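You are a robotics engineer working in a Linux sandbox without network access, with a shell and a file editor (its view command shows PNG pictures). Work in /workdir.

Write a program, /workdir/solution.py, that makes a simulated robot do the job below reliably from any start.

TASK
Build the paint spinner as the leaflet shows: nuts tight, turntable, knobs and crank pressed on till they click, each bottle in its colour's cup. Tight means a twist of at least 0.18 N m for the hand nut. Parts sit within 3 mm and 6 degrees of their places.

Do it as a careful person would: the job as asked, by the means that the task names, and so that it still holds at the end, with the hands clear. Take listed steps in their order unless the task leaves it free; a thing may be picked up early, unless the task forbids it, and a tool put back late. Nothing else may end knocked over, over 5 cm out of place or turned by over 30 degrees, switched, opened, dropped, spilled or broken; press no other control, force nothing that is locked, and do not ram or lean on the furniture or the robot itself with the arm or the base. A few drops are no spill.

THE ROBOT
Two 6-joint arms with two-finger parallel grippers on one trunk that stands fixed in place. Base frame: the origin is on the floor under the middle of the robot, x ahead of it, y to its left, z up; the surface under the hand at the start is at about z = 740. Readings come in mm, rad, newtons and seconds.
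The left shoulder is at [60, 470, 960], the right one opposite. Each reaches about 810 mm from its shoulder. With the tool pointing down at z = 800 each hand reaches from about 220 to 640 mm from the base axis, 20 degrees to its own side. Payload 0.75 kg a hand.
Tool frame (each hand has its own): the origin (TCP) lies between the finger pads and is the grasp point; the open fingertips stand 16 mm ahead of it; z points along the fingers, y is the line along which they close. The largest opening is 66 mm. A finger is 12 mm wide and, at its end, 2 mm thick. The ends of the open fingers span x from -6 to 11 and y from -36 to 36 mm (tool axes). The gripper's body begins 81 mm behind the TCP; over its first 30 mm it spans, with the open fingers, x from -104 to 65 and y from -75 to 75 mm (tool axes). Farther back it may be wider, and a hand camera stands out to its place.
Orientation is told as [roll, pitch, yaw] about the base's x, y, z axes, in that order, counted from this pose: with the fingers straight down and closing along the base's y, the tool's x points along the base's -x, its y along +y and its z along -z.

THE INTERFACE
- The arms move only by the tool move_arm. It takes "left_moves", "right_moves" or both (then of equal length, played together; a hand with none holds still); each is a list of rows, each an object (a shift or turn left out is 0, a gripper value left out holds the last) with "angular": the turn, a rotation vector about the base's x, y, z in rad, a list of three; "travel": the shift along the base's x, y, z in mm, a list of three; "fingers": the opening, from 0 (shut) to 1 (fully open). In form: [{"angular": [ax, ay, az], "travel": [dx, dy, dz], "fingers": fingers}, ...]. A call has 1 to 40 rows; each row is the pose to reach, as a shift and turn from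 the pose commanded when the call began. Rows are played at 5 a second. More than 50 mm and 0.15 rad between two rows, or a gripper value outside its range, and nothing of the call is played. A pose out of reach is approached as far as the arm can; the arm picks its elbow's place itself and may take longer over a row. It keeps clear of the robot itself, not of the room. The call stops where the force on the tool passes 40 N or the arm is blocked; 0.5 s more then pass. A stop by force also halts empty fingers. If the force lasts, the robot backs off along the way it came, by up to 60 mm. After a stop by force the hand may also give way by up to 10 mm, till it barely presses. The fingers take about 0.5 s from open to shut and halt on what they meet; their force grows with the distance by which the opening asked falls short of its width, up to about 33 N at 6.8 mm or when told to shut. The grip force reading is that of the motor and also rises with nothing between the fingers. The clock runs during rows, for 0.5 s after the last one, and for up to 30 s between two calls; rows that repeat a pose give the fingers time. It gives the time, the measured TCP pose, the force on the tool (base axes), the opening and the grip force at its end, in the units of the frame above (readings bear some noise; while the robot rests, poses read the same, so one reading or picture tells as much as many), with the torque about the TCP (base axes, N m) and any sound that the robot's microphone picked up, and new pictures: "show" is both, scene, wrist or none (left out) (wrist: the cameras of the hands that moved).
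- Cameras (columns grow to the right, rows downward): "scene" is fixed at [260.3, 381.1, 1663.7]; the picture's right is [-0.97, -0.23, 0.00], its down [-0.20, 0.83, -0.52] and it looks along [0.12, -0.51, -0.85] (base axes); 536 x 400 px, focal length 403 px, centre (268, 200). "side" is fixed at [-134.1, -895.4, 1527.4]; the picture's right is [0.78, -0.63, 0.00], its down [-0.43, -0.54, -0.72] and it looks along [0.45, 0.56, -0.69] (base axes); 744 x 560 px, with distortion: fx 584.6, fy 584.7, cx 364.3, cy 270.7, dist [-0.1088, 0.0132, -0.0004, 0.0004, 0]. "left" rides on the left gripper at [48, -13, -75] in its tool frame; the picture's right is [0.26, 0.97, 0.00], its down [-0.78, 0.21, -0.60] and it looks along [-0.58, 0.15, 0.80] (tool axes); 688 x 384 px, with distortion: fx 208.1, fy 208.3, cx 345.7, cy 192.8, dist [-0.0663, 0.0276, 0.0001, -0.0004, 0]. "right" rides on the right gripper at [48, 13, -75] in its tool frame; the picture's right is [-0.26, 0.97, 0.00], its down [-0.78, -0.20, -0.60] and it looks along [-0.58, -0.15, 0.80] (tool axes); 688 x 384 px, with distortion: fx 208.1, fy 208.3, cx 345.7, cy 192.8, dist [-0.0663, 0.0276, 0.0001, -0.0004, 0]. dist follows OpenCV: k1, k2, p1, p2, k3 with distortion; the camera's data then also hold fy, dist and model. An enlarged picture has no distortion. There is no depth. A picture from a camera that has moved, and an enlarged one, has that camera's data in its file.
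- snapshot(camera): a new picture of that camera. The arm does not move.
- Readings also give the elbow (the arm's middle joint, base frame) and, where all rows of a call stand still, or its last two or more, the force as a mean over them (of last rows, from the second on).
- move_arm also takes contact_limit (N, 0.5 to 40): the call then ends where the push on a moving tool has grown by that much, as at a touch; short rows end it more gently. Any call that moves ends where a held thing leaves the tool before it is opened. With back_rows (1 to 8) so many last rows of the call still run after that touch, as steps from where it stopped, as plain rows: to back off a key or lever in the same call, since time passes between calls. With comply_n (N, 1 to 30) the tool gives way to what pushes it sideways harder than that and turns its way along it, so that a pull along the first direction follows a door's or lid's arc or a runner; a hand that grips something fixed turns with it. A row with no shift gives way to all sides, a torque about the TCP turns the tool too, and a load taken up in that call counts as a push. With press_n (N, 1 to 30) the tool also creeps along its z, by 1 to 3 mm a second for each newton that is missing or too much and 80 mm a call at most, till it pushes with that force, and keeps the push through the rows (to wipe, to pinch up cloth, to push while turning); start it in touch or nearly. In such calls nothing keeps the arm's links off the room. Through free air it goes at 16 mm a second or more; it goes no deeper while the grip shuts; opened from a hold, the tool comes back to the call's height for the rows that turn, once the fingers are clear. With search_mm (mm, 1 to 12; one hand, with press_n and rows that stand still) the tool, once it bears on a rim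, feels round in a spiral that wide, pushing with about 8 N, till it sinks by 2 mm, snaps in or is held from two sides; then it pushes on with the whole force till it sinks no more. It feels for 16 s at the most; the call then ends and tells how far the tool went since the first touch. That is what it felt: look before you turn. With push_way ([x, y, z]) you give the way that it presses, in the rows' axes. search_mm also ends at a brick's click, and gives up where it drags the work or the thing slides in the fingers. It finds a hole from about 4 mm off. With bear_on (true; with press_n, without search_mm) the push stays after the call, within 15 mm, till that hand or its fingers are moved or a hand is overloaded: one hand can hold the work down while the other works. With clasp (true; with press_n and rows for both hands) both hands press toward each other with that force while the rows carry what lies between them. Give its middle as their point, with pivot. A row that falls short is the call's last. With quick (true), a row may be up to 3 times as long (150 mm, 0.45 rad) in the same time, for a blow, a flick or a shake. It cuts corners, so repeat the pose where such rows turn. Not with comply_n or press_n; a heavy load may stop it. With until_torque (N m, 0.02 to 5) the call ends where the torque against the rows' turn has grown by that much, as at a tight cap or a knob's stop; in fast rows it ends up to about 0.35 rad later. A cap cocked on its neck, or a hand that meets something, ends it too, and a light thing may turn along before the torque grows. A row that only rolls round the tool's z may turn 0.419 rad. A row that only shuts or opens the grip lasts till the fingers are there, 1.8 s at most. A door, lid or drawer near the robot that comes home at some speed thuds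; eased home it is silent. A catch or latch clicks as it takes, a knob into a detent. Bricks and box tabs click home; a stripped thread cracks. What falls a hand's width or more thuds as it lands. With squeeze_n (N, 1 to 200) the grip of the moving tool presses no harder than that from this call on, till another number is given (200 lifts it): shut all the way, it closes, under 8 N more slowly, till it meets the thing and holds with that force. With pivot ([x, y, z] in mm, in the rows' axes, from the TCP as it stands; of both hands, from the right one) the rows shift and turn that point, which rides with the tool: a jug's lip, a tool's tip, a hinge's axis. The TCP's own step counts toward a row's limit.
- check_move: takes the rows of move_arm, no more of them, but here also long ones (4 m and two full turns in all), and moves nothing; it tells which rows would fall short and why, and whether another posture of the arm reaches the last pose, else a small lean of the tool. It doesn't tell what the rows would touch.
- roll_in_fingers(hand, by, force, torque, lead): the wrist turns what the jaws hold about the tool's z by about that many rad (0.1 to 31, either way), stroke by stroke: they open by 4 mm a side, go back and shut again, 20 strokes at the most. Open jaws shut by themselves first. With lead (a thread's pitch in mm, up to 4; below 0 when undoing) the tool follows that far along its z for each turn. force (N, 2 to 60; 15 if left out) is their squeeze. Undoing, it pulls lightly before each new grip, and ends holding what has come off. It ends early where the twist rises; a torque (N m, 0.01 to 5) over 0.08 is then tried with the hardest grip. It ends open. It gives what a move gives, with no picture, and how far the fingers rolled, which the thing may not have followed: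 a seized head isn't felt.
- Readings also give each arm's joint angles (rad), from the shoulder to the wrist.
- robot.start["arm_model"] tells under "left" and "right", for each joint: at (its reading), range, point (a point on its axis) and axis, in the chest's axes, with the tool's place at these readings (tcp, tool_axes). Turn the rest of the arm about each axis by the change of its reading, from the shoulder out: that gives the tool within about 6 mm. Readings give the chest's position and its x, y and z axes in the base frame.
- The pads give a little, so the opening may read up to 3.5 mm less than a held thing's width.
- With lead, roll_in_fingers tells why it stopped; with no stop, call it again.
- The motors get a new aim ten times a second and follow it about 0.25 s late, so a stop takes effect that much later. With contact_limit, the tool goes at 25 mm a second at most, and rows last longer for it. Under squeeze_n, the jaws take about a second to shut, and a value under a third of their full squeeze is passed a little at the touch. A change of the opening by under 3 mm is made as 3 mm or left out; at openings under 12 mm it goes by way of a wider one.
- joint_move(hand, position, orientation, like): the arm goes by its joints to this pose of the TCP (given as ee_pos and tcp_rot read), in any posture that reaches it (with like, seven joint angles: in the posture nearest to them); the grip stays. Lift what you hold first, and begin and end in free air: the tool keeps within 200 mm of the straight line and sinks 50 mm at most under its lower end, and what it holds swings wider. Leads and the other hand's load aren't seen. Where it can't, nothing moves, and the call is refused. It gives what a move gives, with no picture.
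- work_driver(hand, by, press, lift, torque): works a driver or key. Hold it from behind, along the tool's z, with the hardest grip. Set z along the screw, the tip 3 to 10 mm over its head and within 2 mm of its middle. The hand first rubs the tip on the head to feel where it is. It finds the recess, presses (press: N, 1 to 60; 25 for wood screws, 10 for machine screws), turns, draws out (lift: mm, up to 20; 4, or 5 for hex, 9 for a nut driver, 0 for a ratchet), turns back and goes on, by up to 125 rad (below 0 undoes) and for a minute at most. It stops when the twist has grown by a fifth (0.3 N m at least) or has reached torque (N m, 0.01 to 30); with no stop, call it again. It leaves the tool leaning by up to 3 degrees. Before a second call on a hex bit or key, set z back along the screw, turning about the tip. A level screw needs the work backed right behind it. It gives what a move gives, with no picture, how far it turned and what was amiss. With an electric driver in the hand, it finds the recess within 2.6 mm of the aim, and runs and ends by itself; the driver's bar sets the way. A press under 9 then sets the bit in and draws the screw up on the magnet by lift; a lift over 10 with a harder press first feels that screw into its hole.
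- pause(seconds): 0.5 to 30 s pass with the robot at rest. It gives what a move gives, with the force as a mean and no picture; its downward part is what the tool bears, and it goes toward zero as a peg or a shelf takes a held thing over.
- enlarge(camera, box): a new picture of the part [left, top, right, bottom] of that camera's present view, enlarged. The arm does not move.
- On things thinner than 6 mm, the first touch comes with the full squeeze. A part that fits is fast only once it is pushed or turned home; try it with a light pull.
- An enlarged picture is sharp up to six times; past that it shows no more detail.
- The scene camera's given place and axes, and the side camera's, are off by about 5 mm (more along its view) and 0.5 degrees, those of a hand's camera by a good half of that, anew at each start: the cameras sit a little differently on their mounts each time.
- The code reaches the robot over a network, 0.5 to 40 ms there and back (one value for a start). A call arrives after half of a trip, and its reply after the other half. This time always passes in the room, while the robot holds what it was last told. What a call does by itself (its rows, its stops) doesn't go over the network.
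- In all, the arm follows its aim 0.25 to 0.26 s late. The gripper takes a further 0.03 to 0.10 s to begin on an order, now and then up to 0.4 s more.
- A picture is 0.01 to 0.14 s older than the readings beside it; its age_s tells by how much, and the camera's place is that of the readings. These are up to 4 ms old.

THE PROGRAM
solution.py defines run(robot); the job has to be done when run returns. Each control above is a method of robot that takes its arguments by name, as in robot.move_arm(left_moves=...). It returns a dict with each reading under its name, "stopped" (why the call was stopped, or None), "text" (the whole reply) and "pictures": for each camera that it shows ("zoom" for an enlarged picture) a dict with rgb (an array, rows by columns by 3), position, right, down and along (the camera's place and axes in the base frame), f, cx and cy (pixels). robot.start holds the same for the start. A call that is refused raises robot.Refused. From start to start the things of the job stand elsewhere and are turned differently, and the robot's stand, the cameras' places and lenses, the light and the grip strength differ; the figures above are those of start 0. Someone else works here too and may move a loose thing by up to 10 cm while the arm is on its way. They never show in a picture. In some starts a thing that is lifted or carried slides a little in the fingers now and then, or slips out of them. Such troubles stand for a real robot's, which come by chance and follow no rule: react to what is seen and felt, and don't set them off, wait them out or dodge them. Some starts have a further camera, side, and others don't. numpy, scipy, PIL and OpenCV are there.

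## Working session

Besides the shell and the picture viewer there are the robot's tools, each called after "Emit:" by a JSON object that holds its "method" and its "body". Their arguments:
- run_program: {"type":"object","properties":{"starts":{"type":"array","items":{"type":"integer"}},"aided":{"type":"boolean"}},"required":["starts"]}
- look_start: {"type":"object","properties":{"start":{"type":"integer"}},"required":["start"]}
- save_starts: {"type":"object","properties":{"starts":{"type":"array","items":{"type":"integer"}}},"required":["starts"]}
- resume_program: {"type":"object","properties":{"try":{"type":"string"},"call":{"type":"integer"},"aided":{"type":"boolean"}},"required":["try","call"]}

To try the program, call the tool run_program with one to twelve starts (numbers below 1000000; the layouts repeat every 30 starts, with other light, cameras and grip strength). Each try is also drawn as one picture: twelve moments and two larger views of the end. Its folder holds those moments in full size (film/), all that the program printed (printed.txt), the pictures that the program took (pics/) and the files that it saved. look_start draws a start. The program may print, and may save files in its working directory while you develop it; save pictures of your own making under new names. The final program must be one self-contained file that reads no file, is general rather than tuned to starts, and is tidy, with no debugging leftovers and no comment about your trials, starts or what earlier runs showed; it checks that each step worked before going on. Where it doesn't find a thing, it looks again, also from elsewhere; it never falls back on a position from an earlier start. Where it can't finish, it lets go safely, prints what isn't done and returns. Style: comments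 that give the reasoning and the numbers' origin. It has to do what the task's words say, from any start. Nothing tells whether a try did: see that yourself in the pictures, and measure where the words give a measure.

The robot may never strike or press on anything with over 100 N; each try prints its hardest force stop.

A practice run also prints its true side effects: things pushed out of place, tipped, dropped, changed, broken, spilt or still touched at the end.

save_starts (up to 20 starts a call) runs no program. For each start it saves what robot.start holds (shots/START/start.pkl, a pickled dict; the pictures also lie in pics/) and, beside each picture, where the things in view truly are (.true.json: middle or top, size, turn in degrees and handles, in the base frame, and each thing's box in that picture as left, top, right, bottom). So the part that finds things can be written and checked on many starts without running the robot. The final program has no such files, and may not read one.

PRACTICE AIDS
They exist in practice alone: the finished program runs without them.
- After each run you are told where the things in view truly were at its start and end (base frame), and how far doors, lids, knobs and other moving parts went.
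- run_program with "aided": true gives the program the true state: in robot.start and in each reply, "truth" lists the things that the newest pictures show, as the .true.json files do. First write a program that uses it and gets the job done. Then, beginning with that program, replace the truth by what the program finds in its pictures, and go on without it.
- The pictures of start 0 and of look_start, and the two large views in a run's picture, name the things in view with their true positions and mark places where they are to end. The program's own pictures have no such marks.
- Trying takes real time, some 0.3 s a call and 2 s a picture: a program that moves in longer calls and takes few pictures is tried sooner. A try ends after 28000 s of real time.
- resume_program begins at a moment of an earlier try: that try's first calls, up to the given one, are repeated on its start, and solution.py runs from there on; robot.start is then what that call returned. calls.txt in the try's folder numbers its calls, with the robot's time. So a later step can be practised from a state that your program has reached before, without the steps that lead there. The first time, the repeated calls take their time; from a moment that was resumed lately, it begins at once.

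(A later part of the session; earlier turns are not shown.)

```bash
cd /workdir; cat src/i_plan.py src/j_bench.py
```

```text
# ---------------------------------------------------------------------------------------------
# Planning: how to hold a part so that the hand can reach, and has room, both where the part is
# and where it goes. A part that is too far away or lies badly is set down on the way.
# ---------------------------------------------------------------------------------------------

class Grip(NamedTuple):
    width: float            # between the pads
    heights: tuple          # where on the part the pads may sit
    floor: float            # how low on it the fingertips may go while it stands
    squeeze: float          # N
    leans: int = 90         # how far the hand may lean from the part's axis, in degrees
    radius: float = 0.0     # for a wall: how far from the axis it is,
    slope: float = 0.0      # and how far it leans outward, in degrees
    slack: float = 6.0      # the gap at each pad while the hand is open


GRIPS = {
    "crank gear": Grip(18.6, (38,), 12, 25, 60), "double gear": Grip(19.7, (27.5,), 22.2, 30, 60),
    "spindle": Grip(15.9, (42,), 23.5, 25, 120), "spacer": Grip(18, (24, 17, 9), 2, 20, 150),
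    "bridge": Grip(46.2, (2.9,), -5, 33, 40, slack=4.5), "nut": Grip(25.2, (10.5,), 2, 25, 60),
    "turntable": Grip(16.8, (12.5,), 4.5, 30, 60), "knob": Grip(26, (13.5,), 6, 30, 100),
    "crank": Grip(21.1, (9.5,), 1.5, 30, 60), "grip": Grip(15.7, (16, 21, 10), 2, 30, 150, slack=5),
    "guard": Grip(3.2, (34,), -99, 33, 50, 71.9, 9.5), "dish": Grip(0.6, (10.5,), -99, 7, 30, 50.8, 45, 4.2),
    **{colour + " bottle": Grip(23.8, (34, 41, 18), 2, 10, 160) for colour in CUPS},
}
LIFT = 60.0         # a hand has to be able to rise this far from where it works
RESERVE = np.array([0.1, 0.15, 0.25, 0.2, 0.15, 0.3])        # rad: what each joint may need for a part that sits 4 degrees askew
DETOUR = 2.5        # the cost of setting a part down on the way: that of a lean of 55 degrees


def opening_for(kind):
    return GRIPS[kind].width + 2 * GRIPS[kind].slack


@cache
def holds(kind):
    """The tool's poses in the part's frame, and how much worse each is than a straight, deep hold.
    The hand leans about the line along which it closes, so that both pads lie flat on the part."""
    grip, found = GRIPS[kind], []
    depths = (12,) if kind == "dish" else (3,) if grip.radius else (3, 10, 12.5, 14.3)
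    turns = (0, 180) if grip.radius or kind in NOT_ROUND else (0,)
    # Each site: how far along the part, how high, the floor there, the hand's turn, and a cost.
    sites = [(0, height, grip.floor, turn, 0.1 * k) for k, height in enumerate(grip.heights) for turn in turns]
    if kind == "bridge":            # anywhere between the collar and the crank's hole
        sites += [(along, *site[1:4], (along / 50) ** 2) for along in (30, -20, 50) for site in sites]
    if kind == "crank":             # above its arm, the hub can be held from any side
        sites += [(0, 13, 9.3, turn, 1) for turn in range(30, 360, 30)]
    # Leaning the other way by over 20 degrees, the camera would be too low to see over a wall.
    leans = np.radians(range(-grip.leans, (20 if grip.radius else grip.leans) + 1, 10))
    for (along, height, floor, turn, cost), lean in product(sites, leans):
        height += 3 * (kind == "guard" and lean < -0.8)         # else the inner finger would lie on the rim
        least = TIP - (height - floor - 7 * abs(np.sin(lean))) / np.cos(lean) if abs(lean) < 1.3 else 0
        for depth in {max(least, depth) for depth in depths}:
            if depth < TIP - 1.4:
                R = rx(-np.radians(grip.slope)) @ rz(np.radians(turn)) @ ry(-lean) @ DOWN
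                found.append((pose(R, (along, grip.radius, height)) @ shift(-1, 0, -depth),
                              cost + min((lean / 0.6) ** 2, 2 + abs(lean)) + 0.3 * (depth / 12.5) ** 6))
    return np.array([G for G, _ in found]), np.array([cost for _, cost in found])


def alike(kind, M):
    """The poses in which a part looks the same as in M; the first has its y level."""
    if kind in NOT_ROUND:
        return M[None]
    return M @ pose(rz(np.arctan2(-M[2, 1], -M[2, 0]))) @ SPINS


def effort(arm, room, poses, opening, lift=LIFT):
    """How awkward each of an array of tool poses is: infinite if out of reach or in something."""
    flat = poses.reshape(-1, 4, 4)
    q, risen = arm.joints_for(flat), arm.joints_for(raised(flat, lift))
    good = within_range(q) & within_range(risen)
    clear = np.where(good, 0.0, -1.0)
    for points in (hand_points(opening)[::17], hand_points(opening)):       # a few points rule most poses out
        for some in np.array_split(np.flatnonzero(clear >= 0), good.sum() // 150 + 1):
            clear[some] = room.clearance(flat[some], points)
    reserve = (np.minimum(np.minimum(q, risen) - JOINT_LOW, JOINT_HIGH - np.maximum(q, risen)) / RESERVE).min(1)
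    cost = (0.4 * ramp(q[:, 2], 0.8, 0.46) + 0.12 * q[:, 3] ** 2 + ramp(q[:, 4], 0.6, 0.2) + 0.03 * q[:, 5] ** 2
            + 4 * ramp(reserve, 1, 0) ** 2 + 1.5 * ramp(clear, 5, 0) ** 2 + 0.3 * ramp(clear, 12, 4))
    return np.where(clear >= 0, cost, np.inf).reshape(poses.shape[:-2])


def with_spare(cost, steps):
    """The costs for a hand that also has to be able to turn so many of SPINS' steps each way."""
    return np.max([np.roll(cost, k, -1) for k in range(-steps, steps + 1)], axis=0)


def free_spots(room, usable, kind, shoulders, count, band=(370, 550)):
    """Flat, bare places for a part, with room round them and within a band of distances from these shoulders."""
    radius = SHAPES[kind].size / 2 * (0.9 if GRIPS[kind].radius else 1) + 5
    X = MAP_PLACES
    heights = np.where((room.heights == PEG_TOP) & (kind == "guard"), MAT, room.heights)    # it may stand on a peg
    flat = np.maximum(*(distance_to((heights != floor) | ~usable) for floor in (TABLE, MAT)))
    worth = np.minimum(distance_to(room.heights > PEG_TOP) - radius, 70) + np.minimum(distance_to(room.heights > MAT), radius + 15)
    for shoulder in shoulders:
        reach = np.linalg.norm(X - shoulder[:2], axis=-1)
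        worth -= abs(reach - np.clip(reach, *band)) * 90 / np.ptp(band)
    worth[flat < radius] = -np.inf
    spots = []
    while len(spots) < count and worth.max() > -np.inf:
        cell = np.unravel_index(worth.argmax(), MAP_SIZE)
        spots.append(np.r_[X[cell], heights[cell]])
        worth[np.linalg.norm(X - X[cell], axis=-1) < 50] = -np.inf
    return spots


def stops_for(part, M, room, usable):
    """Poses in which a part can be set down on its way."""
    kind, stops = part.kind, []
    if kind == "bridge" and tilt_of(M) < 0.12:                      # back on its rails, turned end for end
        stops.append(M @ pose(rz(np.pi)))
    wishes = [(SHOULDER.values(), 3)] + [([shoulder], 2) for shoulder in SHOULDER.values()]
    for shoulder in SHOULDER.values():      # a hand that is stretched out flat can only come a little nearer
        reach = np.linalg.norm((part.middle - shoulder)[:2])
        if 660 < reach < 850:
            wishes += [([shoulder], 2, (reach - nearer - 20, reach - nearer)) for nearer in (45, 90)]
    for wish in wishes:
        for k, spot in enumerate(free_spots(room, usable, kind, *wish)):
            stops += [resting(kind, 0, yaw, spot) for yaw in np.radians(range(0, 360, 30 if kind in NOT_ROUND else 360))]
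            if tilt_of(M) > 1 and 90 in RESTS[kind] and k == 0:
                stops += [resting(kind, 90, yaw, spot) for yaw in np.radians(range(0, 360, 45))]
    return stops


class Move(NamedTuple):
    cost: float             # of the whole way to the seat
    arm: Arm
    hold: np.ndarray        # the tool in the frame of the part as it lies
    stop: np.ndarray        # where the part is set down; None for its seat


def plan(arms, part, room, usable, seat_cost, avoid=(), level=False):
    """The first move of the cheapest way for a part to its seat. seat_cost(arm, holds) tells what
    each hold costs there; avoid lists tool poses that failed; level asks for a stop on the way."""
    kind, opening = part.kind, opening_for(part.kind)
    G, own = holds(kind)
    X = part.points
    lowest = X[X[:, 2] < X[:, 2].min() + 1]
    floor = np.median(np.minimum(room.heights[cells(lowest)], MAT))     # surer than the part's height in a picture
    M = raised(part.M, max(floor - X[:, 2].min(), 0) + (kind == "bridge") * 1.5)
    tools = alike(kind, M)[None] @ G[:, None]
    worry = sum(3 * ramp(np.linalg.norm(tools[..., :3, :3] - N[:3, :3], axis=(-2, -1)), 1.0, 0.3) for N in avoid)
    here = np.array([effort(arm, room, tools, opening) + worry for arm in arms])
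    leave = here.min(2) + own                                           # for each arm and hold
    arrive = np.array([seat_cost(arm, G) for arm in arms])
    options = [(leave + arrive + 2 * DETOUR * level, None)]
    if options[0][0].min() > DETOUR + 1:
        stops = stops_for(part, M, room, usable)
        there = np.array([[effort(arm, room, alike(kind, N)[None] @ G[:, None], opening).min(1) for arm in arms]
                          for N in stops]).reshape(len(stops), len(arms), len(G))
        onward = (there + own + arrive).min((1, 2))                     # from each stop to the seat
        second = np.array([(there + own + cost).min((1, 2)) + DETOUR + rest for cost, rest in zip(there, onward)])
        options += [(leave + cost + DETOUR + rest, N)
                    for N, cost, rest in zip(stops, there, np.minimum(onward, second.min(0, initial=np.inf)))]
    cost, stop = min(options, key=lambda option: option[0].min())
    if cost.min() == np.inf:
        raise Mishap("is out of reach")
    k, hold = np.unravel_index(cost.argmin(), cost.shape)
    return Move(cost.min(), arms[k], inv(M) @ tools[hold, here[k, hold].argmin()], stop)


# ---------------------------------------------------------------------------------------------
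# The leaflet's steps.
# ---------------------------------------------------------------------------------------------

class Step(NamedTuple):
    kind: str
    host: str               # the part that it goes on
    seat: tuple             # its foot's place on the host
    entry: float            # how far above the seat it first has to fit
    free: float             # below this height nothing but a crooked hold or a gear's teeth can hold it up
    spare: int = 0          # how many of SPINS' steps the hand has to be able to turn there, each way


SPACER_TOP, BRIDGE_TOP = 33.9, 39.7
THREAD_END = 37.0           # the posts have a small step there
STEPS = [
    Step("crank gear", "base", (CRANK_X, PIN_Y, 0), PIN_TOP, 20),
    Step("double gear", "base", (DOUBLE_X, PIN_Y, 0), PIN_TOP, 20, 1),
    Step("spindle", "base", (SPINDLE_X, PIN_Y, 0), PIN_TOP, 20, 1),
    *(Step("spacer", "base", (x, PIN_Y, 0), POST_TOP, THREAD_END - 3) for x in (-POST_X, POST_X)),
    Step("bridge", "base", (0, PIN_Y, SPACER_TOP), POST_TOP - SPACER_TOP, 1.5),
    *(Step("nut", "base", (x, PIN_Y, BRIDGE_TOP), POST_TOP - BRIDGE_TOP, 10.5, 1) for x in (-POST_X, POST_X)),
    Step("guard", "bridge", (SPINDLE_X, 0, 5.8), 6.2, 3),
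    Step("turntable", "spindle", (0, 0, 54), 9.8, 5.5),
    Step("dish", "turntable", (0, 0, 4.1), 16.6, 12),
    Step("knob", "turntable", (0, 0, 5.5), 15.2, 9),
    Step("crank", "crank gear", (0, 0, 50.7), 9.3, 5),
    Step("grip", "crank", (THROW, 0, 9.3), 11.7, 6.5),
    *(Step(colour + " bottle", "base", (*CUPS[colour], 0.5), CUP_TOP - 0.5, 4.5) for colour in CUPS),
]
# The finger under the dish's rim can't go down into the guard: the dish is let go on the hub, this
# far above its seat and with the held side (its +y) tipped up.
DISH_RELEASE = shift(z=9) @ pose(rx(np.radians(12)))


def seats_for(step, host, base):
    """The poses in which the hand may leave a part on its host, and a cost for each."""
    seat = pose(base[:3, :3], apply(host, step.seat))
    if step.kind == "bridge":
        return seat[None], np.zeros(1)
    if step.kind == "crank":        # it turns freely, but the leaflet shows it pointing along the base
        return seat @ SPINS, 2 * abs(wrap(np.arange(len(SPINS)) * SPIN))
    return seat @ SPINS @ (DISH_RELEASE if step.kind == "dish" else np.eye(4)), np.zeros(len(SPINS))


def seat_costs(arm, room, step, seats, G):
    """For each hold and each of the seat's poses."""
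    poses, extra = seats
    return with_spare(effort(arm, room, poses[None] @ G[:, None], opening_for(step.kind)), step.spare) + extra


# ---------------------------------------------------------------------------------------------
# The work bench: what is known of it, looking, and moving the hands over it.
# ---------------------------------------------------------------------------------------------

GOOD_FIT, FAIR_FIT = 0.5, 0.4      # the lesser merit will do where the hand has felt that the part is
HOLLOW = 0.6        # the grip's hole is a quarter as bright as its rim, its shut end about as bright


class Bench:
    def __init__(self, robot):
        self.robot = robot
        self.arms = self.right, self.left = Arm(robot, "right"), Arm(robot, "left")
        self.base = self.heights = self.usable = None
        self.parts, self.fitted = [], {}

    def survey_views(self, aside=0.0):
        """Pictures of the whole work area, from above the leaflet's top. The parts lie within
        530 mm of the base to either side; the wall at the table's end is some 300 mm farther."""
        views = []
        for arm in self.arms:
            self.park(*(other for other in self.arms if other is not arm))
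            rows = [y for y in self.base.M[1, 3] + aside + np.arange(-420, 550, 120) if (y < 0) == (arm is self.right)]
            for k, y in enumerate(rows):
                for x in (290, 450, 610)[::(-1) ** k]:
                    way = np.array([x, y, 0]) - SHOULDER[arm.side] * (1, 1, 0)
                    reach = np.linalg.norm(way)
                    M = pose(hand_axes(heading(way), np.interp(reach, (250, 450, 560, 720), (-0.05, 0.05, 0.25, 0.35))),
                             SHOULDER[arm.side] + way * min(560 / reach, 1) + (0, 0, 60))
                    arm.swing_to(arm.joints_for(M), WIDE_OPEN)
                    sight = arm.tool @ arm.mount[:, 3]
                    views.append(arm.look(sight[:3] + 370 * arm.tool[:3, :3] @ CLEAR_SIGHT, 340))
                    views[-1].note_wood()
        return views

    def survey(self):
        """Calibrates the arms, finds all parts and maps the table."""
        high_views, views = [], []
        self.base = self.fitted["base"] = Part("base", calibrate_arms(self.arms, high_views))
        for aside in (0, 60):
            views += self.survey_views(aside)
            chart = colour_chart(views, {SHAPES[kind].colour for kind in KIT} | {"wood", "mat"})
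            self.parts = find_parts(views, chart, KIT, [self.base.points])
            if len(self.parts) == len(KIT):
                break
        self.heights = height_map(views + high_views, chart, self.things())
        self.usable = footprint(np.concatenate([part.points for part in self.things()]))    # surely on the table
        for part in self.parts:
            if part.kind == "bridge":
                self.usable &= ~footprint(part.points)                                     # it hides its rails

    def things(self, *without):
        return [part for part in [self.base] + self.parts if part not in without]

    def room(self, *without):
        return Room(self.heights, self.things(*without, *(arm.load for arm in self.arms)))

    def in_front(self, part):
        """The shapes and poses of what may hide this part."""
        return [(other.shape, other.M) for other in self.things(part)
                if np.linalg.norm(other.middle - part.middle) < (other.shape.size + part.shape.size) / 2 + 90]

    def see(self, views, part, prior, loose=None, reach=0, least=GOOD_FIT, tipped=()):
        """Fits a part to these views, from up to reach mm off, and keeps the fit if it is good.
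        Where it is poor, the looser prior gets a try, if need be from the tipped poses, and is
        believed if it fits clearly better."""
        shape, others, guess = part.shape, self.in_front(part), part.M
        coarse = lambda: views[0].shrunk(int(round(views[0].scale(part.middle) / np.clip(40 / shape.size, 0.6, 1.5))))
        if reach:
            guess = slide_into_place(coarse(), shape, guess, reach)[1]
        M = sharpen(views, shape, guess, prior, others)
        merit = merit_of(views, shape, M, others, 0.2)
        if merit < 0.8 and loose is not None:
            starts = [M, fit(views, shape, guess, loose, (40,) + COARSE, others)[0]]
            if merit < GOOD_FIT:
                starts += best_of([slide_into_place(coarse(), shape, N, 5) for N in tipped], 4)
            for start in starts:
                N = sharpen(views, shape, sharpen(views, shape, start, loose, others), loose, others)
                other = merit_of(views, shape, N, others, 0.2)
                if other > merit + 0.1:
                    merit, M = other - 0.08, N
        if merit > least:
            part.put(M, part.carrier)
        return merit

    def moving_points(self, arm, opening=None):
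        """Points on the hand and on what it holds, in the tool's frame."""
        points = hand_points(round(max(arm.width, opening or 0)))
        if arm.load is None:
            return points
        X = arm.load.shape.points
        return np.r_[points, with_margin(apply(arm.load.local, X[::len(X) // 600 + 1]), 2)]

    def travel(self, arm, goal, opening=None):
        """Takes the hand straight up, across and straight down to a pose, as low as there is room."""
        room, points, start = self.room(), self.moving_points(arm, opening), arm.tool
        droop = min(4 + gap(start, goal)[0] / 20, 14)       # a long move keeps less well to its way
        routes = []
        for rise, pull in product((0, 12, 30, 55, 85, 120, 170, 230), (0, 0.25)):
            top = max(start[2, 3], goal[2, 3]) + rise
            ends = [raised(M, top - M[2, 3]) for M in (start, goal)]
            inner = [moved(M, np.r_[0, 0, 0, (SHOULDER[arm.side] - M[:3, 3]) * (pull, pull, 0)]) for M in ends]
            corners = [arm.joints_for(M) for M in ([ends[0], *inner, ends[1]] if pull else ends)]
            path = np.concatenate([np.linspace(a, b, int(abs(b - a).max() / 0.025) + 2) for a, b in zip(corners, corners[1:])])
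            clear = room.clearance(np.array([raised(forward(arm.side, q), -droop) for q in path]), points).min()
            routes.append((min(clear, droop), ends, corners))
            if clear >= droop:
                break
        _, ends, corners = max(routes, key=lambda route: route[0])
        if ends[0][2, 3] > start[2, 3] + 1:
            arm.move(ends[0], 20)
        for q in corners[1:]:
            arm.swing_to(q, opening)
        if ends[1][2, 3] > goal[2, 3] + 1:
            arm.move(goal, 20)

    def park(self, *arms):
        for arm in arms:
            M = forward(arm.side, PARKED[arm.side])
            if gap(arm.tool, M)[0] > 60:
                if self.heights is None:
                    arm.swing_to(PARKED[arm.side])
                else:
                    self.travel(arm, M)

    def use(self, arm):
        self.park(*(other for other in self.arms if other is not arm))
        return arm

    def nearer_arm(self, X):
        reach = [np.linalg.norm((X - SHOULDER[arm.side])[:2]) for arm in self.arms]
        return self.right if reach[0] < max(reach[1], 620) else self.left

    def look_from_above(self, arm, X, distance, yaws=(0, 0.6, -0.6, 1.2, -1.2), leans=(0.2, 0, 0.45, -0.2, 0.7)):
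        """Takes the camera to the first of these viewpoints on X that the arm can reach."""
        room, bearing = self.room(), heading(X - SHOULDER[arm.side])
        poses = np.array([arm.viewpoint(X, distance + farther, hand_axes(bearing + yaw, lean))
                          for farther in (0, 50, 120) for yaw in yaws for lean in leans])
        good = within_range(arm.joints_for(poses)) & (room.clearance(raised(poses, -15), hand_points(WIDE_OPEN)) > 10)
        self.travel(arm, poses[good.argmax() if good.any() else -1], None if arm.load else WIDE_OPEN)

    def inspect(self, part):
        """Measures a loose part from close by. Tells whether it is still there."""
        arm, shape = self.use(self.nearer_arm(part.middle)), part.shape
        self.look_from_above(arm, part.middle, 165 + shape.size / 3)
        view = arm.look(part.middle, 1.1 * shape.size + 45)
        cocked = [part.M @ pose(rot(angle * axis)) for angle in (0.25, 0.45, 0.65) for axis in SPINS[::2, :3, 0]]
        merit = self.see([view], part, resting_belief(0.12), resting_belief(0.2, 5), 15, tipped=cocked)
        if merit < 0.65:
            other, M = recognise(view, part.kind, part.middle, 20)
            if other > max(merit, GOOD_FIT):
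                merit = other
                part.put(M, None)
        if merit < GOOD_FIT:
            return False
        # One picture tells a small part's tilt and height poorly, and most stand or lie level on the floor.
        axis, middle, others = part.M[:3, 2], part.middle, self.in_front(part)
        M = pose(swing(axis, unit(axis * (1, 1, 0)) if abs(axis[2]) < 0.5 else UPWARD) @ part.M[:3, :3])
        above = middle[2] + (apply(M, shape.points) - apply(M, shape.middle))[:, 2].min() - min(self.heights[cells(middle)], MAT)
        if above < 6:
            middle = view.at_height(view.project(middle), middle[2] - above)
        M = sharpen([view], shape, shift(*(middle - apply(M, shape.middle))) @ M, resting_belief(0.004, 1.5), others)
        if merit_of([view], shape, M, others) > merit - (0.15 if gap(M, part.M)[1] < 0.12 else 0.04):
            part.put(M, None)
        if part.kind == "grip":
            self.tell_ends(arm, part)
        return True

    def tell_ends(self, arm, part):
        """The crank's grip has nearly the same outline either way round, so look into one end."""
        axis = part.M[:3, 2]
        if abs(axis[2]) < 0.7:
            yaw = wrap(heading(axis) - heading(part.middle - SHOULDER[arm.side]), np.pi)
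            self.look_from_above(arm, part.middle, 160, (yaw, 0.75 * yaw, yaw + np.pi), (0.6, 0.5, 0.75))
        view = arm.look(part.middle, 60)
        self.see([view], part, resting_belief(0.01, 1.5), reach=8)
        self.check_ends(view, part)

    def check_ends(self, view, part):
        """Turns the grip's pose end for end if the view shows its hole at the top or none at its foot."""
        seen = hollowness(view, part)
        note("ends", seen)
        if seen and (seen[1] < HOLLOW) == (seen[0] > 0):
            part.put(part.M @ pose(rx(np.pi), 2 * part.shape.middle), part.carrier)

    def views_round(self, X):
        """Four pictures of the table to some 200 mm round a place."""
        arm, views = self.use(self.nearer_arm(X)), []
        for corner in SPINS[3::6]:
            self.look_from_above(arm, X + 70 * corner[:3, 0], 380)
            views.append(arm.look(X + 20 * corner[:3, 0], 420))
        return views

    def locate(self, part):
        """Finds a loose part: where it was last seen, else round that place, else anywhere."""
        X, colour = np.r_[part.middle[:2], CHART_HEIGHT], part.shape.colour
        alike_in_colour = [other.points for other in self.parts if other is not part and other.shape.colour == colour]
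        cups = [apply(self.base.M, apply(shift(*place), SHAPES["knob"].points)) for place in CUPS.values()]
        for look in (None, lambda: self.views_round(X), self.survey_views, lambda: self.survey_views(60)):
            if look:
                views = look()
                found = find_parts(views, colour_chart(views, {colour, "wood", "mat"}), [part.kind], alike_in_colour + cups)
                if not found:
                    continue
                part.put(found[0].M, None)
            if self.inspect(part):
                return
        raise Failure(f"the {part.kind} wasn't found")
```

```bash
cd /workdir; cat src/k_hands.py
```

```text
# ---------------------------------------------------------------------------------------------
# Taking parts, setting them down and bringing them to their seats.
# ---------------------------------------------------------------------------------------------

def way_out(tool):
    """The direction in which the open fingers slide off a part: as near to upward as their pads allow."""
    return unit(UPWARD - tool[:3, 1] * tool[2, 1])


MESHING = ("double gear", "spindle")
OVER = {"bridge": 9.5, "guard": 18}     # these first pass loosely over the spindle, so much higher up
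PLATE_RIM = box_points((-154, -84, 0), (154, 84, 1), 40)[::2]


class Builder(Bench):
    def __init__(self, robot):
        super().__init__(robot)
        self.taken_from = None      # the pose from which the last part was lifted

    def grasp(self, arm, part, hold):
        """Shuts the fingers on a part."""
        grip, opening = GRIPS[part.kind], opening_for(part.kind)
        out = way_out(part.M @ hold)
        self.travel(self.use(arm), offset(part.M @ hold, 35 * out), opening)
        before = part.M
        view = arm.look(part.middle, 1.1 * part.shape.size + 35)
        prior = resting_belief(0.005, 1.5) if part.shape.size < 80 else resting_belief(0.03)
        if self.see([view], part, prior, resting_belief(0.05, 5), 14) < GOOD_FIT:
            raise Mishap("isn't where it was")
        if part.kind not in NOT_ROUND:              # a round part's turn about its axis doesn't matter
            hold = pose(rz(-heading((inv(before) @ part.M)[:3, 0]))) @ hold
        goal = part.M @ hold
        arm.approach(offset(goal, 22 * out), 10 * out, within=1.0, tries=2)
        short = lambda: (arm.tool - goal)[:3, 3] @ out
        arm.move(goal, 5)
        if short() > 2 and arm.force[2] < 5:
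            arm.move(goal, 5)
        if short() > 5:
            raise Mishap("blocked the fingers")
        arm.fingers(0, grip.squeeze)
        if abs(arm.width - grip.width + 1) > 3:
            arm.fingers(opening)
            raise Mishap("wasn't between the fingers")
        arm.load = part
        part.put(part.M, arm)

    def take(self, arm, part, hold):
        """Picks a part up and measures how it sits in the hand."""
        self.grasp(arm, part, hold)
        self.taken_from = part.M
        arm.move(raised(arm.tool, 8), 4)
        arm.move(raised(arm.tool, 22), 10)
        self.check_load(arm)

    def check_load(self, arm):
        """Measures how the load sits in the hand."""
        part, tool = arm.load, arm.tool
        view = arm.look(part.middle, 1.1 * part.shape.size + 20)
        pads = tool[:3, :3], apply(tool, (0, 0, 8)) - part.M[:3, 3]
        prior = belief(0.006 if part.shape.size < 45 else 0.03, (2.5, 1.5, 2), *pads)
        swung = [tool @ shift(z=9) @ pose(ry(a)) @ shift(z=-9) @ part.local for a in (-0.9, -0.6, -0.3, 0.3, 0.6, 0.9)]
        if self.see([view], part, prior, belief((0.1, 0.25, 0.1), (4, 1.5, 5), *pads), 0, FAIR_FIT, swung) < FAIR_FIT:
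            raise Mishap("can't be seen in the hand")
        if GRIPS[part.kind].radius:                 # by convention, a wall is held on the part's +y
            part.local = part.local @ pose(rz(heading(inv(part.local)[:3, 3]) - np.pi / 2))
        if part.kind == "grip":
            self.check_ends(view, part)

    def let_go(self, arm, carrier):
        part, arm.load = arm.load, None
        part.put(part.M, carrier)
        arm.fingers(opening_for(part.kind))
        arm.move(offset(arm.tool, 25 * way_out(arm.tool)), 8)

    def sink(self, arm, goal, past=3.0):
        """Lowers the hand toward a pose in short stretches, which the soft joints turn into a push
        of 15 N at the most. Returns how far above the pose it is held up."""
        height = arm.tool[2, 3] - goal[2, 3]
        for _ in range(20):
            before, aim = height, max(height - 7, -past)
            arm.move(raised(goal, aim), 3.5)
            height = arm.tool[2, 3] - goal[2, 3]
            if height < 1 - past or (arm.force[2] >= TOUCH and height > min(aim + 2, before - 1)):
                break
        return height

    def set_down(self, arm, stops):
        """Puts the load down in the handiest of these poses."""
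        part, room = arm.load, self.room()
        tools = np.concatenate([alike(part.kind, M) for M in stops]) @ inv(part.local)
        cost = effort(arm, room, raised(tools, 2), opening_for(part.kind))
        if cost.min() == np.inf:
            cost = effort(arm, room, raised(tools, 8), opening_for(part.kind), 20)
        if cost.min() == np.inf:
            raise Mishap("has no place to be put down")
        self.travel(arm, raised(tools[cost.argmin()], 25))
        self.sink(arm, tools[cost.argmin()], 6 if part.kind != "dish" else 0)
        self.let_go(arm, None)

    def sight_pose(self, arm, goal, X):
        """The nearest pose to one above the goal from which the camera sees the place X, and a
        good part of the base, past the fingers and their load."""
        marks = np.r_[X + np.r_[14 * SPINS[::4, :3, 0], [(0, 0, -12)]], apply(self.base.M, PLATE_RIM)]
        offsets = [np.r_[far * rz(a)[:2, 0], up] for far in (0, 20, 35, 50, 70, 90, 115) for up in (0, 20, 45)
                   for a in (np.radians(range(0, 360, 30)) if far else [0])]
        poses = np.array([offset(goal, d) for d in sorted(offsets, key=np.linalg.norm)])
        good = within_range(arm.joints_for(poses))
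        good &= self.room().clearance(raised(poses, -4), self.moving_points(arm)) > 3
        fingers = finger_shape(arm.width)
        near = [(part.shape, part.M) for part in self.things(arm.load)
                if part.carrier is self.base and np.linalg.norm(part.middle - X) < 130]
        best = []
        for M in poses[good]:
            camera = M @ arm.mount
            eye, seen = camera[:3, 3], apply(inv(camera), marks)
            rays, far = unit(marks - eye), np.linalg.norm(marks - eye, axis=1)
            shown = (abs(seen[:, :2]) < seen[:, 2:] * (1.2, 0.75)).all(1)
            for shape, N in [(fingers, M), (arm.load.shape, M @ arm.load.local)] + near:
                shown &= shape.hit(apply(inv(N), eye), rays @ N[:3, :3]) > far - 22
            best.append((shown[:7].mean() + min(shown[7:].mean(), 0.25), M))
            if best[-1][0] >= 1.25:
                break
        return max(best, key=lambda b: b[0], default=(0, raised(goal, 45)))[1]

    def assembly(self):
        """The base and the large parts on it as one shape, and what may hide them."""
        riders = [self.fitted[kind] for kind in ("bridge", "guard") if kind in self.fitted]
        others = [(part.shape, part.M) for part in self.things(self.base, *riders)
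                  if np.linalg.norm(part.middle - self.base.middle) < 300]
        return Group([(BASE, np.eye(4))] + [(part.shape, part.local) for part in riders]), others

    def see_base(self, view, guesses=None):
        """Measures the base anew: it is light, and slides at every sideways push."""
        whole, others = self.assembly()
        found = []
        for (turn, place, rounds), guess in product(((0.03, 6, (6,)), (0.1, 15, COARSE), (0.2, 40, (60, 40) + COARSE)),
                                                    guesses or [self.base.M]):
            prior, level = belief((0.006, 0.006, turn), (place, place, 1.5)), pose(rz(heading(guess[:3, 0])), (*guess[:2, 3], PLATE))
            M = sharpen([view], whole, fit([view], whole, level, prior, rounds, others)[0], prior, others)
            found.append((merit_of([view], whole, M, others, 0.15), M))
            if found[-1][0] > 0.7:
                break
        merit, M = max(found, key=lambda f: f[0])
        if merit < GOOD_FIT:
            raise Mishap("lost sight of the base")
        self.base.put(M, None)
        return merit

    def find_base_again(self, arm):
        """Looks for the base from high up, to 120 mm and 35 degrees from where it was."""
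        self.look_from_above(arm, self.base.middle, 400)
        view = arm.look(self.base.middle, 560)
        small = view.shrunk(int(np.ceil(view.scale(self.base.middle) / 0.25)))
        tried = [slide_into_place(small, self.assembly()[0], self.base.M @ pose(rz(a)), 120) for a in np.linspace(-0.6, 0.6, 13)]
        self.see_base(view, [self.base.M] + best_of(tried, 3))

    def see_rider(self, view, part):
        """Measures a part on the base. It can only turn there, so any shift is that of the base."""
        local, turn = part.local, (0.004, 0.004, 0.2 if part.kind == "crank" else 0.004)
        self.see([view], part, belief(turn, (1, 1, 0.7)), belief(turn, (3, 3, 0.7)), least=FAIR_FIT)
        seen = part.M
        part.local = local @ pose(rz(heading((inv(local) @ part.local)[:3, 0])))
        self.base.put(offset(self.base.M, (seen - part.M)[:3, 3]), None)

    def see_host(self, arm, host, X):
        """Measures the base and, most exactly near the place X, the part that takes the next one."""
        views = [arm.look(), arm.look(X, 70)]
        self.see_base(views[0])
        if host is self.base:
            prior = belief((0.003, 0.003, 0.004), (1.2, 1.2, 0.8))
            host.put(fit(views, FITTINGS, host.M, prior, (4, 4, 3, 2), self.in_front(host))[0], None)
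        else:
            self.see_rider(views[1], host)
        return views

    def meshing(self, arm, step, seat):
        """The seat, turned by under half a tooth so that the teeth fall between those of its mate."""
        mate = self.fitted["crank gear" if step.kind == "double gear" else "double gear"]
        self.see([arm.look(mate.middle, 125)], mate, belief((0.004, 0.004, 0.1), (0.4, 0.4, 0.4)))
        turn_of = lambda M: heading((inv(self.base.M) @ M)[:3, 0])
        wanted = np.pi / 10 - 3 * (turn_of(mate.M) - np.pi)
        return seat @ pose(rz(wrap(wanted - turn_of(seat), 2 * np.pi / arm.load.shape.tooth_count)))

    def bring_over(self, arm, step):
        """Takes the load to just above where it enters, by sight. Returns the tool's pose at the seat."""
        part, host = arm.load, self.fitted[step.host]
        seats = lambda: seats_for(step, host.M, self.base.M)
        costs = seat_costs(arm, self.room(), step, seats(), inv(part.local)[None])[0]
        if costs.min() == np.inf:
            costs = seat_costs(arm, self.room(), step._replace(spare=0), seats(), raised(inv(part.local), 4)[None])[0]
        if costs.min() == np.inf:
            raise Mishap("sits badly in the hand")
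        seat = seats()[0][costs.argmin()]
        clear = step.entry + OVER.get(step.kind, 0) + 3 - (seat[2, 3] - apply(host.M, step.seat)[2])
        X = apply(host.M, step.seat) + (0, 0, step.entry)
        if step.kind in OVER:
            X = apply(self.base.M, (SPINDLE_X, PIN_Y, 60))
        self.travel(arm, self.sight_pose(arm, raised(seat @ inv(part.local), clear + 8), X))
        self.see_host(arm, host, X)
        self.check_load(arm)
        seat = seats()[0][costs.argmin()]
        if step.kind in MESHING:
            seat = self.meshing(arm, step, seat)
        self.travel(arm, raised(seat @ inv(part.local), clear + 12))
        self.check_load(arm)
        arm.approach(raised(seat @ inv(part.local), clear), 10 * UPWARD)
        return seat @ inv(part.local)
```

```bash
cd /workdir; cat src/l_job.py
```

```text
# ---------------------------------------------------------------------------------------------
# The job.
# ---------------------------------------------------------------------------------------------

CLICKS = ("turntable", "knob", "crank", "grip")
PECKED = ("grip", "bottle")         # a search that rubs would turn the crank, or tip a lightly held bottle
SEATED = 3.5                        # heights are known to about 2 mm, and no part can stick under 6 mm
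ON_TEETH = 13.0                     # a gear that stands on another's teeth is 6 to 10 mm above its seat
NUT_RUN, NUT_PITCH = 7.0, 1.0       # a nut drops on to its thread so far above its seat
LAST_STROKE = 0.4                   # rad: so little that the base, should it turn along, stays in place
TIGHT = 0.33                        # N m: the 0.18 asked for, and what the joints' friction may take
FIRM = 0.25                         # the fingers slip over the lobes at about 0.3: three strokes over this will do


def longest_run(good):
    """The start and the length of the longest stretch of true values round a ring."""
    edges = np.flatnonzero(np.diff(np.r_[0, good, good, 0]))
    return max(zip(edges[::2], edges[1::2] - edges[::2]), key=lambda run: run[1], default=(0, 0))


class Job(Builder):
    def peck(self, arm, step, goal):
        """Lowers the load at the likeliest places round the goal, one by one, till it enters.
        Returns how far above the goal it is held up."""
        places = np.c_[np.indices((17, 17)).reshape(2, -1).T / 2 - 4, np.zeros(17 ** 2)]
        chance, aim = np.exp(-(places ** 2).sum(1) / (2 * 1.6 ** 2)), goal      # sight is good to about 1.6 mm
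        for _ in range(12):
            tried = (arm.tool - goal)[:3, 3] * (1, 1, 0)
            height = self.sink(arm, aim)
            note("pecked", tried, height)
            if height < step.entry - 5:
                return height
            chance *= 0.1 + ramp(np.linalg.norm(places - tried, axis=1), 0.5, 2)
            aim = offset(goal, places[chance.argmax()])
            arm.move(raised(aim, height + 13), 8)
            arm.approach(raised(aim, height + 3), 10 * UPWARD, tries=2)
        raise Mishap("won't go on")

    def work_in(self, arm, step, goal):
        """Lowers the load toward its seat, and feels for the way on where it catches. A part that
        has entered and then jams is only held crooked: it slides home as soon as it is let go."""
        clicks, pecked = self.clicks(), step.kind.endswith(PECKED)
        height = self.peck(arm, step, goal) if pecked else self.sink(arm, goal)
        note("sunk", height, (arm.tool - goal)[:2, 3])
        seat_level = goal[2, 3] + np.clip(height - step.entry, 0, 4)        # a touch on the rim tells that best
        left = lambda: arm.tool[2, 3] - seat_level
        for _ in range(3):
            if (before := left()) > step.free and not pecked:
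                arm.feel_round(3)
                note("searched", left())
            if left() > before - 1.5:
                break
        if height > step.free and left() > step.entry - 20 and self.clicks() == clicks:
            self.check_load(arm)            # the hand also sinks when its load swings between the pads
            if tilt_of(arm.load.M) > 0.14:
                raise Mishap("has tipped in the fingers")
        if left() > max(step.free, step.entry - 8):
            raise Mishap("won't go on")
        if step.kind in MESHING:
            seat = pose(goal[:3, :3], raised(arm.tool, -left())[:3, 3]) @ arm.load.local
            for turn in np.radians((12, -12, 18, 6, -6)):
                if SEATED < left() < ON_TEETH:
                    turned = seat @ pose(rz(turn)) @ inv(arm.load.local)
                    arm.move(raised(arm.tool, 4), 4)            # else the other gear would turn along
                    arm.move(raised(turned, left()), 8)
                    self.sink(arm, turned)
                    note("turned", left())

    def lower_guard(self, arm, step, goal):
        """The guard tilts in the fingers sooner than hold the hand up, so only sight tells where
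        it is: the spindle, and with it the collar, shows through its hole."""
        guard, hover = arm.load, step.entry + 3
        self.sink(arm, raised(goal, hover), 0)
        for attempt in range(4):
            self.check_load(arm)
            view = arm.look(guard.M[:3, 3], 70)
            self.see_rider(view, self.fitted["spindle"])
            eye, collar = apply(inv(guard.M), [view.eye, apply(self.base.M, (SPINDLE_X, PIN_Y, BRIDGE_TOP + step.entry))])
            seen_at = lambda z: collar + (eye - collar) * (z - collar[2]) / (eye - collar)[2]
            note("collar", collar, seen_at(0), seen_at(step.entry))
            if attempt and np.linalg.norm(seen_at(step.entry)[:2]) < 2.2:
                return
            target = apply(guard.M, seen_at(0) if attempt else collar)      # a guard that isn't down lies on the collar
            if attempt:
                arm.move(raised(goal, hover + 5), 6)
                self.check_load(arm)
            goal = offset(goal, (target - (goal @ guard.local)[:3, 3]) * (1, 1, 0))
            arm.approach(raised(goal, hover), 8 * UPWARD, within=0.6)
            note("sunk", self.sink(arm, goal, 1), (arm.tool - goal)[:2, 3])
        raise Mishap("won't go on")

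    def press(self, arm, clicks):
        """Pushes down ever harder till there are more clicks than these, or the robot would soon stop."""
        for force in (12, 17, 21, 24, 27, 29, 31, 31):
            if self.clicks() == clicks:
                arm.push(force)
        note("pressed", arm.force, arm.clicks)
        arm.bear(4)

    def press_with_tips(self, part, clicks):
        """Presses on the middle of a part's top with shut fingers."""
        X, room = part.shape.points, self.room(part)
        top = apply(part.M, UPWARD * X[np.hypot(X[:, 0], X[:, 1]) < 3, 2].max())
        tools = np.array([pose(hand_axes(k * SPIN, lean), top) @ shift(-1, 0, -TIP)
                          for lean in (0, 0.17, 0.35, 0.52) for k in range(len(SPINS))])
        costs = np.array([effort(arm, room, tools, 0) + 15 * (1 + tools[:, 2, 2]) for arm in self.arms])
        k, best = np.unravel_index(costs.argmin(), costs.shape)
        arm, hold = self.use(self.arms[k]), inv(part.M) @ tools[best]
        self.travel(arm, raised(part.M @ hold, 35), WIDE_OPEN)
        self.see_host(arm, part, top)
        arm.fingers(0, 20)
        arm.approach(raised(part.M @ hold, 8), 10 * UPWARD)
        self.sink(arm, part.M @ hold, 6)
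        self.press(arm, clicks)
        arm.move(raised(arm.tool, 35), 8)
        arm.fingers(WIDE_OPEN)

    def seat_of(self, part, step):
        """The pose of a part on its seat, turned as it is now; for a nut, at the top of its thread."""
        turn = heading((inv(self.base.M) @ part.M)[:3, 0]) * (step.kind != "bridge")
        return pose(self.base.M[:3, :3] @ rz(turn),
                    apply(self.fitted[step.host].M, step.seat) + UPWARD * NUT_RUN * (step.kind == "nut"))

    def height_seen(self, arm, part, step):
        """How far above its seat a part is seen that the hand has let go; infinite if it isn't there."""
        shape, most = part.shape, max((part.M - self.seat_of(part, step))[2, 3], 0)
        for again in (False, True):
            if again:
                self.look_from_above(self.use(arm), part.middle, 170 + shape.size / 3)
                self.see_base(arm.look())
                most = step.entry
            seat, others, tried = self.seat_of(part, step), self.in_front(part), []
            view = arm.look(apply(raised(seat, most / 2), shape.middle), 1.1 * shape.size + 25 + most / 2)
            for height in np.arange(0, most + 2, 3):
                M = sharpen([view], shape, raised(seat, height), belief((0.01, 0.01, 0.1), 1), others)
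                tried.append((merit_of([view], shape, M, others, 0.2) - 0.05 * (height > 0), M))
            merit, M = max(tried, key=lambda t: t[0])
            miss = difference(M, seat)
            note("seen on seat", merit, miss[3:], np.degrees(miss[:3]), np.array([t[0] for t in tried])); overlay(view, [(shape, M)], "seat " + part.kind, others)
            if merit > FAIR_FIT and np.linalg.norm(miss[3:5]) < 3 and np.linalg.norm(miss[:2]) < min(0.1, 8 / shape.size):
                part.put(M, self.base)
                if miss[5] < SEATED or again:
                    return miss[5]
        return np.inf

    def comes_free(self, arm):
        """Lifts the load a little, unless it has left the hand or sticks where it is."""
        if arm.lost_load():
            return False
        before = arm.tool
        arm.move(raised(before, 15), 5)
        if arm.force[2] > -1.5 * TOUCH:
            return True
        arm.move(before, 5)
        return False

    def insert(self, arm, step):
        """Brings the load on to its seat, or well on the way, and lets it go."""
        goal, clicks = self.bring_over(arm, step), self.clicks()
        note("over", (arm.tool - goal)[:3, 3], np.degrees(difference(arm.tool, goal)[:3]))
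        try:
            if step.kind == "dish":
                self.sink(arm, goal, 0.5)
                self.check_load(arm)
            elif step.kind == "guard":
                self.lower_guard(arm, step, goal)
            else:
                self.work_in(arm, step, goal)
            if step.kind in CLICKS:
                self.press(arm, clicks)
        except Mishap as mishap:
            note("insert:", mishap)
            if self.clicks() == clicks and self.comes_free(arm):
                raise
        self.let_go(arm, self.base)

    def bring_home(self, part, step, arm, hold, clicks):
        """Checks that a part which has been let go is on its seat, and helps it on where it isn't."""
        for attempt in range(4):
            height = self.height_seen(arm, part, step)
            if self.clicks() > clicks if step.kind in CLICKS and attempt < 2 else height < SEATED:
                if step.kind in CLICKS and self.clicks() == clicks:
                    print(f"The {step.kind} is pressed on and looks seated, but no click was heard.")
                part.put(self.seat_of(part, step), self.base)
                return
            if height > step.entry or GRIPS[step.kind].radius or attempt == 3:
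                break
            if step.kind in CLICKS:
                self.press_with_tips(part, clicks)
            else:
                self.grasp(arm, part, hold)
                self.work_in(arm, step._replace(free=SEATED) if attempt else step, raised(arm.tool, -height))
                self.let_go(arm, self.base)
        part.put(part.M, None)
        raise Mishap("isn't on its seat")

    def clicks(self):
        return sum(arm.clicks for arm in self.arms)

    def stroke_for(self, nut, seat):
        """The arm, the hold and the range of turns about the post that give the longest stroke."""
        G, own = holds("nut")
        G, room, options = raised(G, 1.5) @ shift(x=1), self.room(nut), []
        turns = np.array([pose(rz(a)) for a in np.radians(range(0, 360, 5))])
        for arm in self.arms:
            poses = (seat @ turns)[None] @ G[:, None]
            good = (effort(arm, room, poses, opening_for("nut"), 40) < 4.5) & (arm.joints_for(poses.reshape(-1, 4, 4))[:, 4] > 0.4).reshape(len(G), -1)
            for hold, cost, (first, count) in zip(G, own, map(longest_run, good)):
                middle, half = np.radians(5 * (first + (count - 1) / 2)), min(np.radians(5 * (count - 1) / 2), 2.3)
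                options.append((half / (1 + cost), arm, hold, middle + half, middle - half))
        best = max(options, key=lambda option: option[0])
        if best[3] - best[4] < 0.4:
            raise Failure("no hand can turn the nut")
        return best[1:]

    def run_down(self, arm, path):
        """A light stroke, till the nut resists. Returns the share of it that was made."""
        if arm.follow(path, learn=False, until_torque=0.12):
            return 1.0
        return np.linalg.norm(np.array(path) - arm.q, axis=1).argmin() / len(path)

    def wrench(self, arm, turned_by, axis):
        """A short, hard stroke in steps that each add no more twist than is missing. Returns the twist reached."""
        angle, twists = 0.0, [0.0] * 3
        while angle < LAST_STROKE and np.mean(twists[-3:]) < TIGHT:
            more = np.clip(TIGHT + 0.06 - twists[-1], 0.02, 0.3) / STIFFNESS[5]
            arm.send([arm.command + turned_by(angle + more) - turned_by(angle)] * 2)
            angle += more
            twists.append(arm.twist_about(axis))
        note("wrench", angle, np.array(twists))
        return np.convolve(twists, np.ones(3) / 3).max()

    def tighten(self, nut, step):
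        """Screws a nut down, stroke by stroke. Each stroke begins with the same approach from
        above, so that the joints' friction doesn't let the hand wander."""
        arm, hold, start, end = self.stroke_for(nut, self.base.M @ shift(*step.seat))
        note("strokes", arm.side, np.degrees(tilt_of(hold @ pose(DOWN))), hold[:3, 3], start, end)
        opening, place, turned, snug = opening_for("nut"), np.array(step.seat), 0.0, False
        firm_strokes, lift = 0, 2.0 * (hold[2, 2] < -0.99)      # upright fingers come nearest to the bridge
        thread = lambda a: pose(rz(a), (0, 0, a * NUT_PITCH / 2 / np.pi))
        tool = lambda a: raised(self.base.M @ pose(rz(a), place), lift + max(NUT_RUN - thread(turned)[2, 3], 0) / 2) @ hold
        self.travel(self.use(arm), raised(tool(start), 30), opening)
        self.see_host(arm, self.base, nut.middle)
        self.see([arm.look(nut.middle, 55)], nut, belief((0.004, 0.004, 0.3), (2, 2, 0.5)))
        place[:2] = nut.local[:2, 3]
        for _ in range(int(2 * np.pi * (NUT_RUN + 4) / NUT_PITCH / (start - end)) + 30):
            first = min((start + end + LAST_STROKE) / 2, start) if snug else start
            arm.swing_to(arm.joints_for(raised(tool(first), 26)))
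            self.see_base(arm.look())
            try:
                arm.approach(raised(tool(first), 16), 10 * UPWARD, within=1.5, tries=2)
                arm.move(tool(first), 5)
                arm.fingers(0, 33 if snug else 8)
                if abs(arm.width - GRIPS["nut"].width + 0.5) > 2:
                    raise Mishap("wasn't between the fingers")
                frame = arm.tool @ inv(hold)
                note("gripped", (arm.tool - tool(first))[:3, 3], arm.width)
                turned_by = lambda a: arm.joints_for(frame @ thread(-a) @ hold)
                if snug:
                    twist = self.wrench(arm, turned_by, frame[:3, 3])
                    snug = twist > 0.1
                else:
                    share = self.run_down(arm, [turned_by(a) for a in np.linspace(0, start - end, int((start - end) / 0.12) + 2)])
                    turned, twist, snug = turned + share * (start - end), 0, share < 1
                    lift = min(lift + (arm.force[2] > TOUCH - 1), 4.5)        # the fingertips scrape on the bridge
                    note("stroke", turned, arm.twist_about(frame[:3, 3]), arm.width, (arm.tool @ inv(hold) - frame)[:3, 3], arm.force)
            except Mishap as mishap:
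                note("mishap", mishap)
                twist = 0
            if twist:
                arm.send([arm.command - arm.lead_for(twist=-twist)] * 2)
            arm.fingers(opening)
            arm.move(raised(arm.tool, 26), 8)
            firm_strokes += twist > FIRM
            if twist >= TIGHT or firm_strokes == 3:
                nut.local = shift(*place)
                self.see_base(arm.look())
                return
        raise Failure("the nut doesn't get tight")

    def fetch(self, step, part, avoid):
        """Gets a part into a hand in a hold that suits its seat, by way of stops if need be."""
        for _ in range(4):
            self.locate(part)
            room = self.room(part)
            seats = seats_for(step, self.fitted[step.host].M, self.base.M)
            askew = part.shape.size < 45 and 0.1 < tilt_of(part.M) < 1.45
            move = plan(self.arms, part, room, self.usable,
                        lambda arm, G: seat_costs(arm, room, step, seats, G).min(1), avoid, askew)
            note("plan", step.kind, move.cost, move.arm.side, np.degrees(tilt_of(part.M)), np.degrees(tilt_of(move.hold @ pose(DOWN))),
                 move.hold[:3, 3], move.stop if move.stop is None else move.stop[:3, 3])
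            avoid.append(part.M @ move.hold)
            self.take(move.arm, part, move.hold)
            avoid.pop()
            if move.stop is None:
                return
            self.set_down(move.arm, [move.stop])
        raise Mishap("was put down again and again")

    def back_off(self):
        """Notes what has fallen out of a hand, and takes the hands and their loads clear of the work."""
        for arm in self.arms:
            part = arm.load
            if part and arm.lost_load():
                arm.load = None
                part.put(raised(part.M, MAT - part.M[2, 3]), None)
            if arm.tool[2, 3] < PLATE + 130:
                if not arm.load:
                    arm.fingers(arm.width + 6)
                arm.move(offset(arm.tool, (20 if arm.load else 35) * way_out(arm.tool)), 6)

    def put_back(self, arm):
        """Puts the load down on a free spot, or where it came from."""
        part = arm.load
        self.set_down(arm, [self.taken_from] + stops_for(part, self.taken_from, self.room(), self.usable))

    def recover(self, regrip):
        """Takes stock after a mishap. A part that is still held stays so, unless regrip."""
        self.back_off()
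        arm = next((arm for arm in self.arms if arm.load), self.nearer_arm(self.base.middle))
        if arm.load:
            try:
                self.check_load(arm)
            except Mishap:
                regrip = True
            if regrip:
                self.put_back(arm)
        self.find_base_again(self.use(arm))

    def persist(self, kind, action):
        """Tries an action on a part till it ends without a mishap."""
        for attempt in range(8):
            try:
                if attempt:
                    self.recover(attempt % 2 == 0)
                return action()
            except Mishap as mishap:
                note("mishap", mishap)
                failure = Failure(f"the {kind}: {mishap}")
        raise failure

    def choose(self, step):
        """The nearest loose part for this step. One that the survey missed is looked for now."""
        seat = apply(self.fitted[step.host].M, step.seat)
        loose = [part for part in self.parts if part.kind == step.kind and part.carrier is None]
        if loose:
            return min(loose, key=lambda part: np.linalg.norm(part.middle - seat))
        part = Part(step.kind, self.base.M @ shift(x=300))
        self.locate(part)
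        self.heights[(distance_to(footprint(part.points)) < 25) & (self.heights > PEG_TOP)] = MAT
        self.parts.append(part)
        return part

    def carry_out(self, step):
        part, avoid, last = self.choose(step), [], None

        def fit_part():
            nonlocal last
            if part.carrier is None:
                self.fetch(step, part, avoid)
            if part.carrier is not self.base:
                last = part.carrier, inv(part.local), self.clicks()
                self.insert(part.carrier, step)
            self.bring_home(part, step, *last)

        self.persist(step.kind, fit_part)
        self.fitted[step.kind] = part
        if step.kind == "nut":
            self.persist(step.kind, lambda: self.tighten(part, step))

    def steps(self):
        """The leaflet's steps. It leaves the bottles' order free: the hand doesn't have to reach over one."""
        reach = lambda step: min(np.linalg.norm(apply(self.base.M, step.seat) - shoulder) for shoulder in SHOULDER.values())
        return STEPS[:-len(CUPS)] + sorted(STEPS[-len(CUPS):], key=reach, reverse=True)

    def withdraw(self):
        """Leaves the hands empty and clear of the work."""
        self.back_off()
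        for arm in self.arms:
            if arm.load:
                self.put_back(arm)
        self.park(*self.arms)


def run(robot):
    job, to_do = Job(robot), list(STEPS)
    try:
        job.survey()
        to_do = job.steps()
        while to_do:
            job.carry_out(to_do[0])
            to_do.pop(0)
        print("The paint spinner is built.")
    except (Failure, Mishap, robot.Refused) as trouble:
        print(f"Stopped: {trouble}. Not done: {', '.join(step.kind for step in to_do)}.")
    for _ in range(3):
        try:
            return job.withdraw()
        except (Mishap, robot.Refused) as trouble:
            print(f"The hands aren't clear yet: {trouble}.")
```

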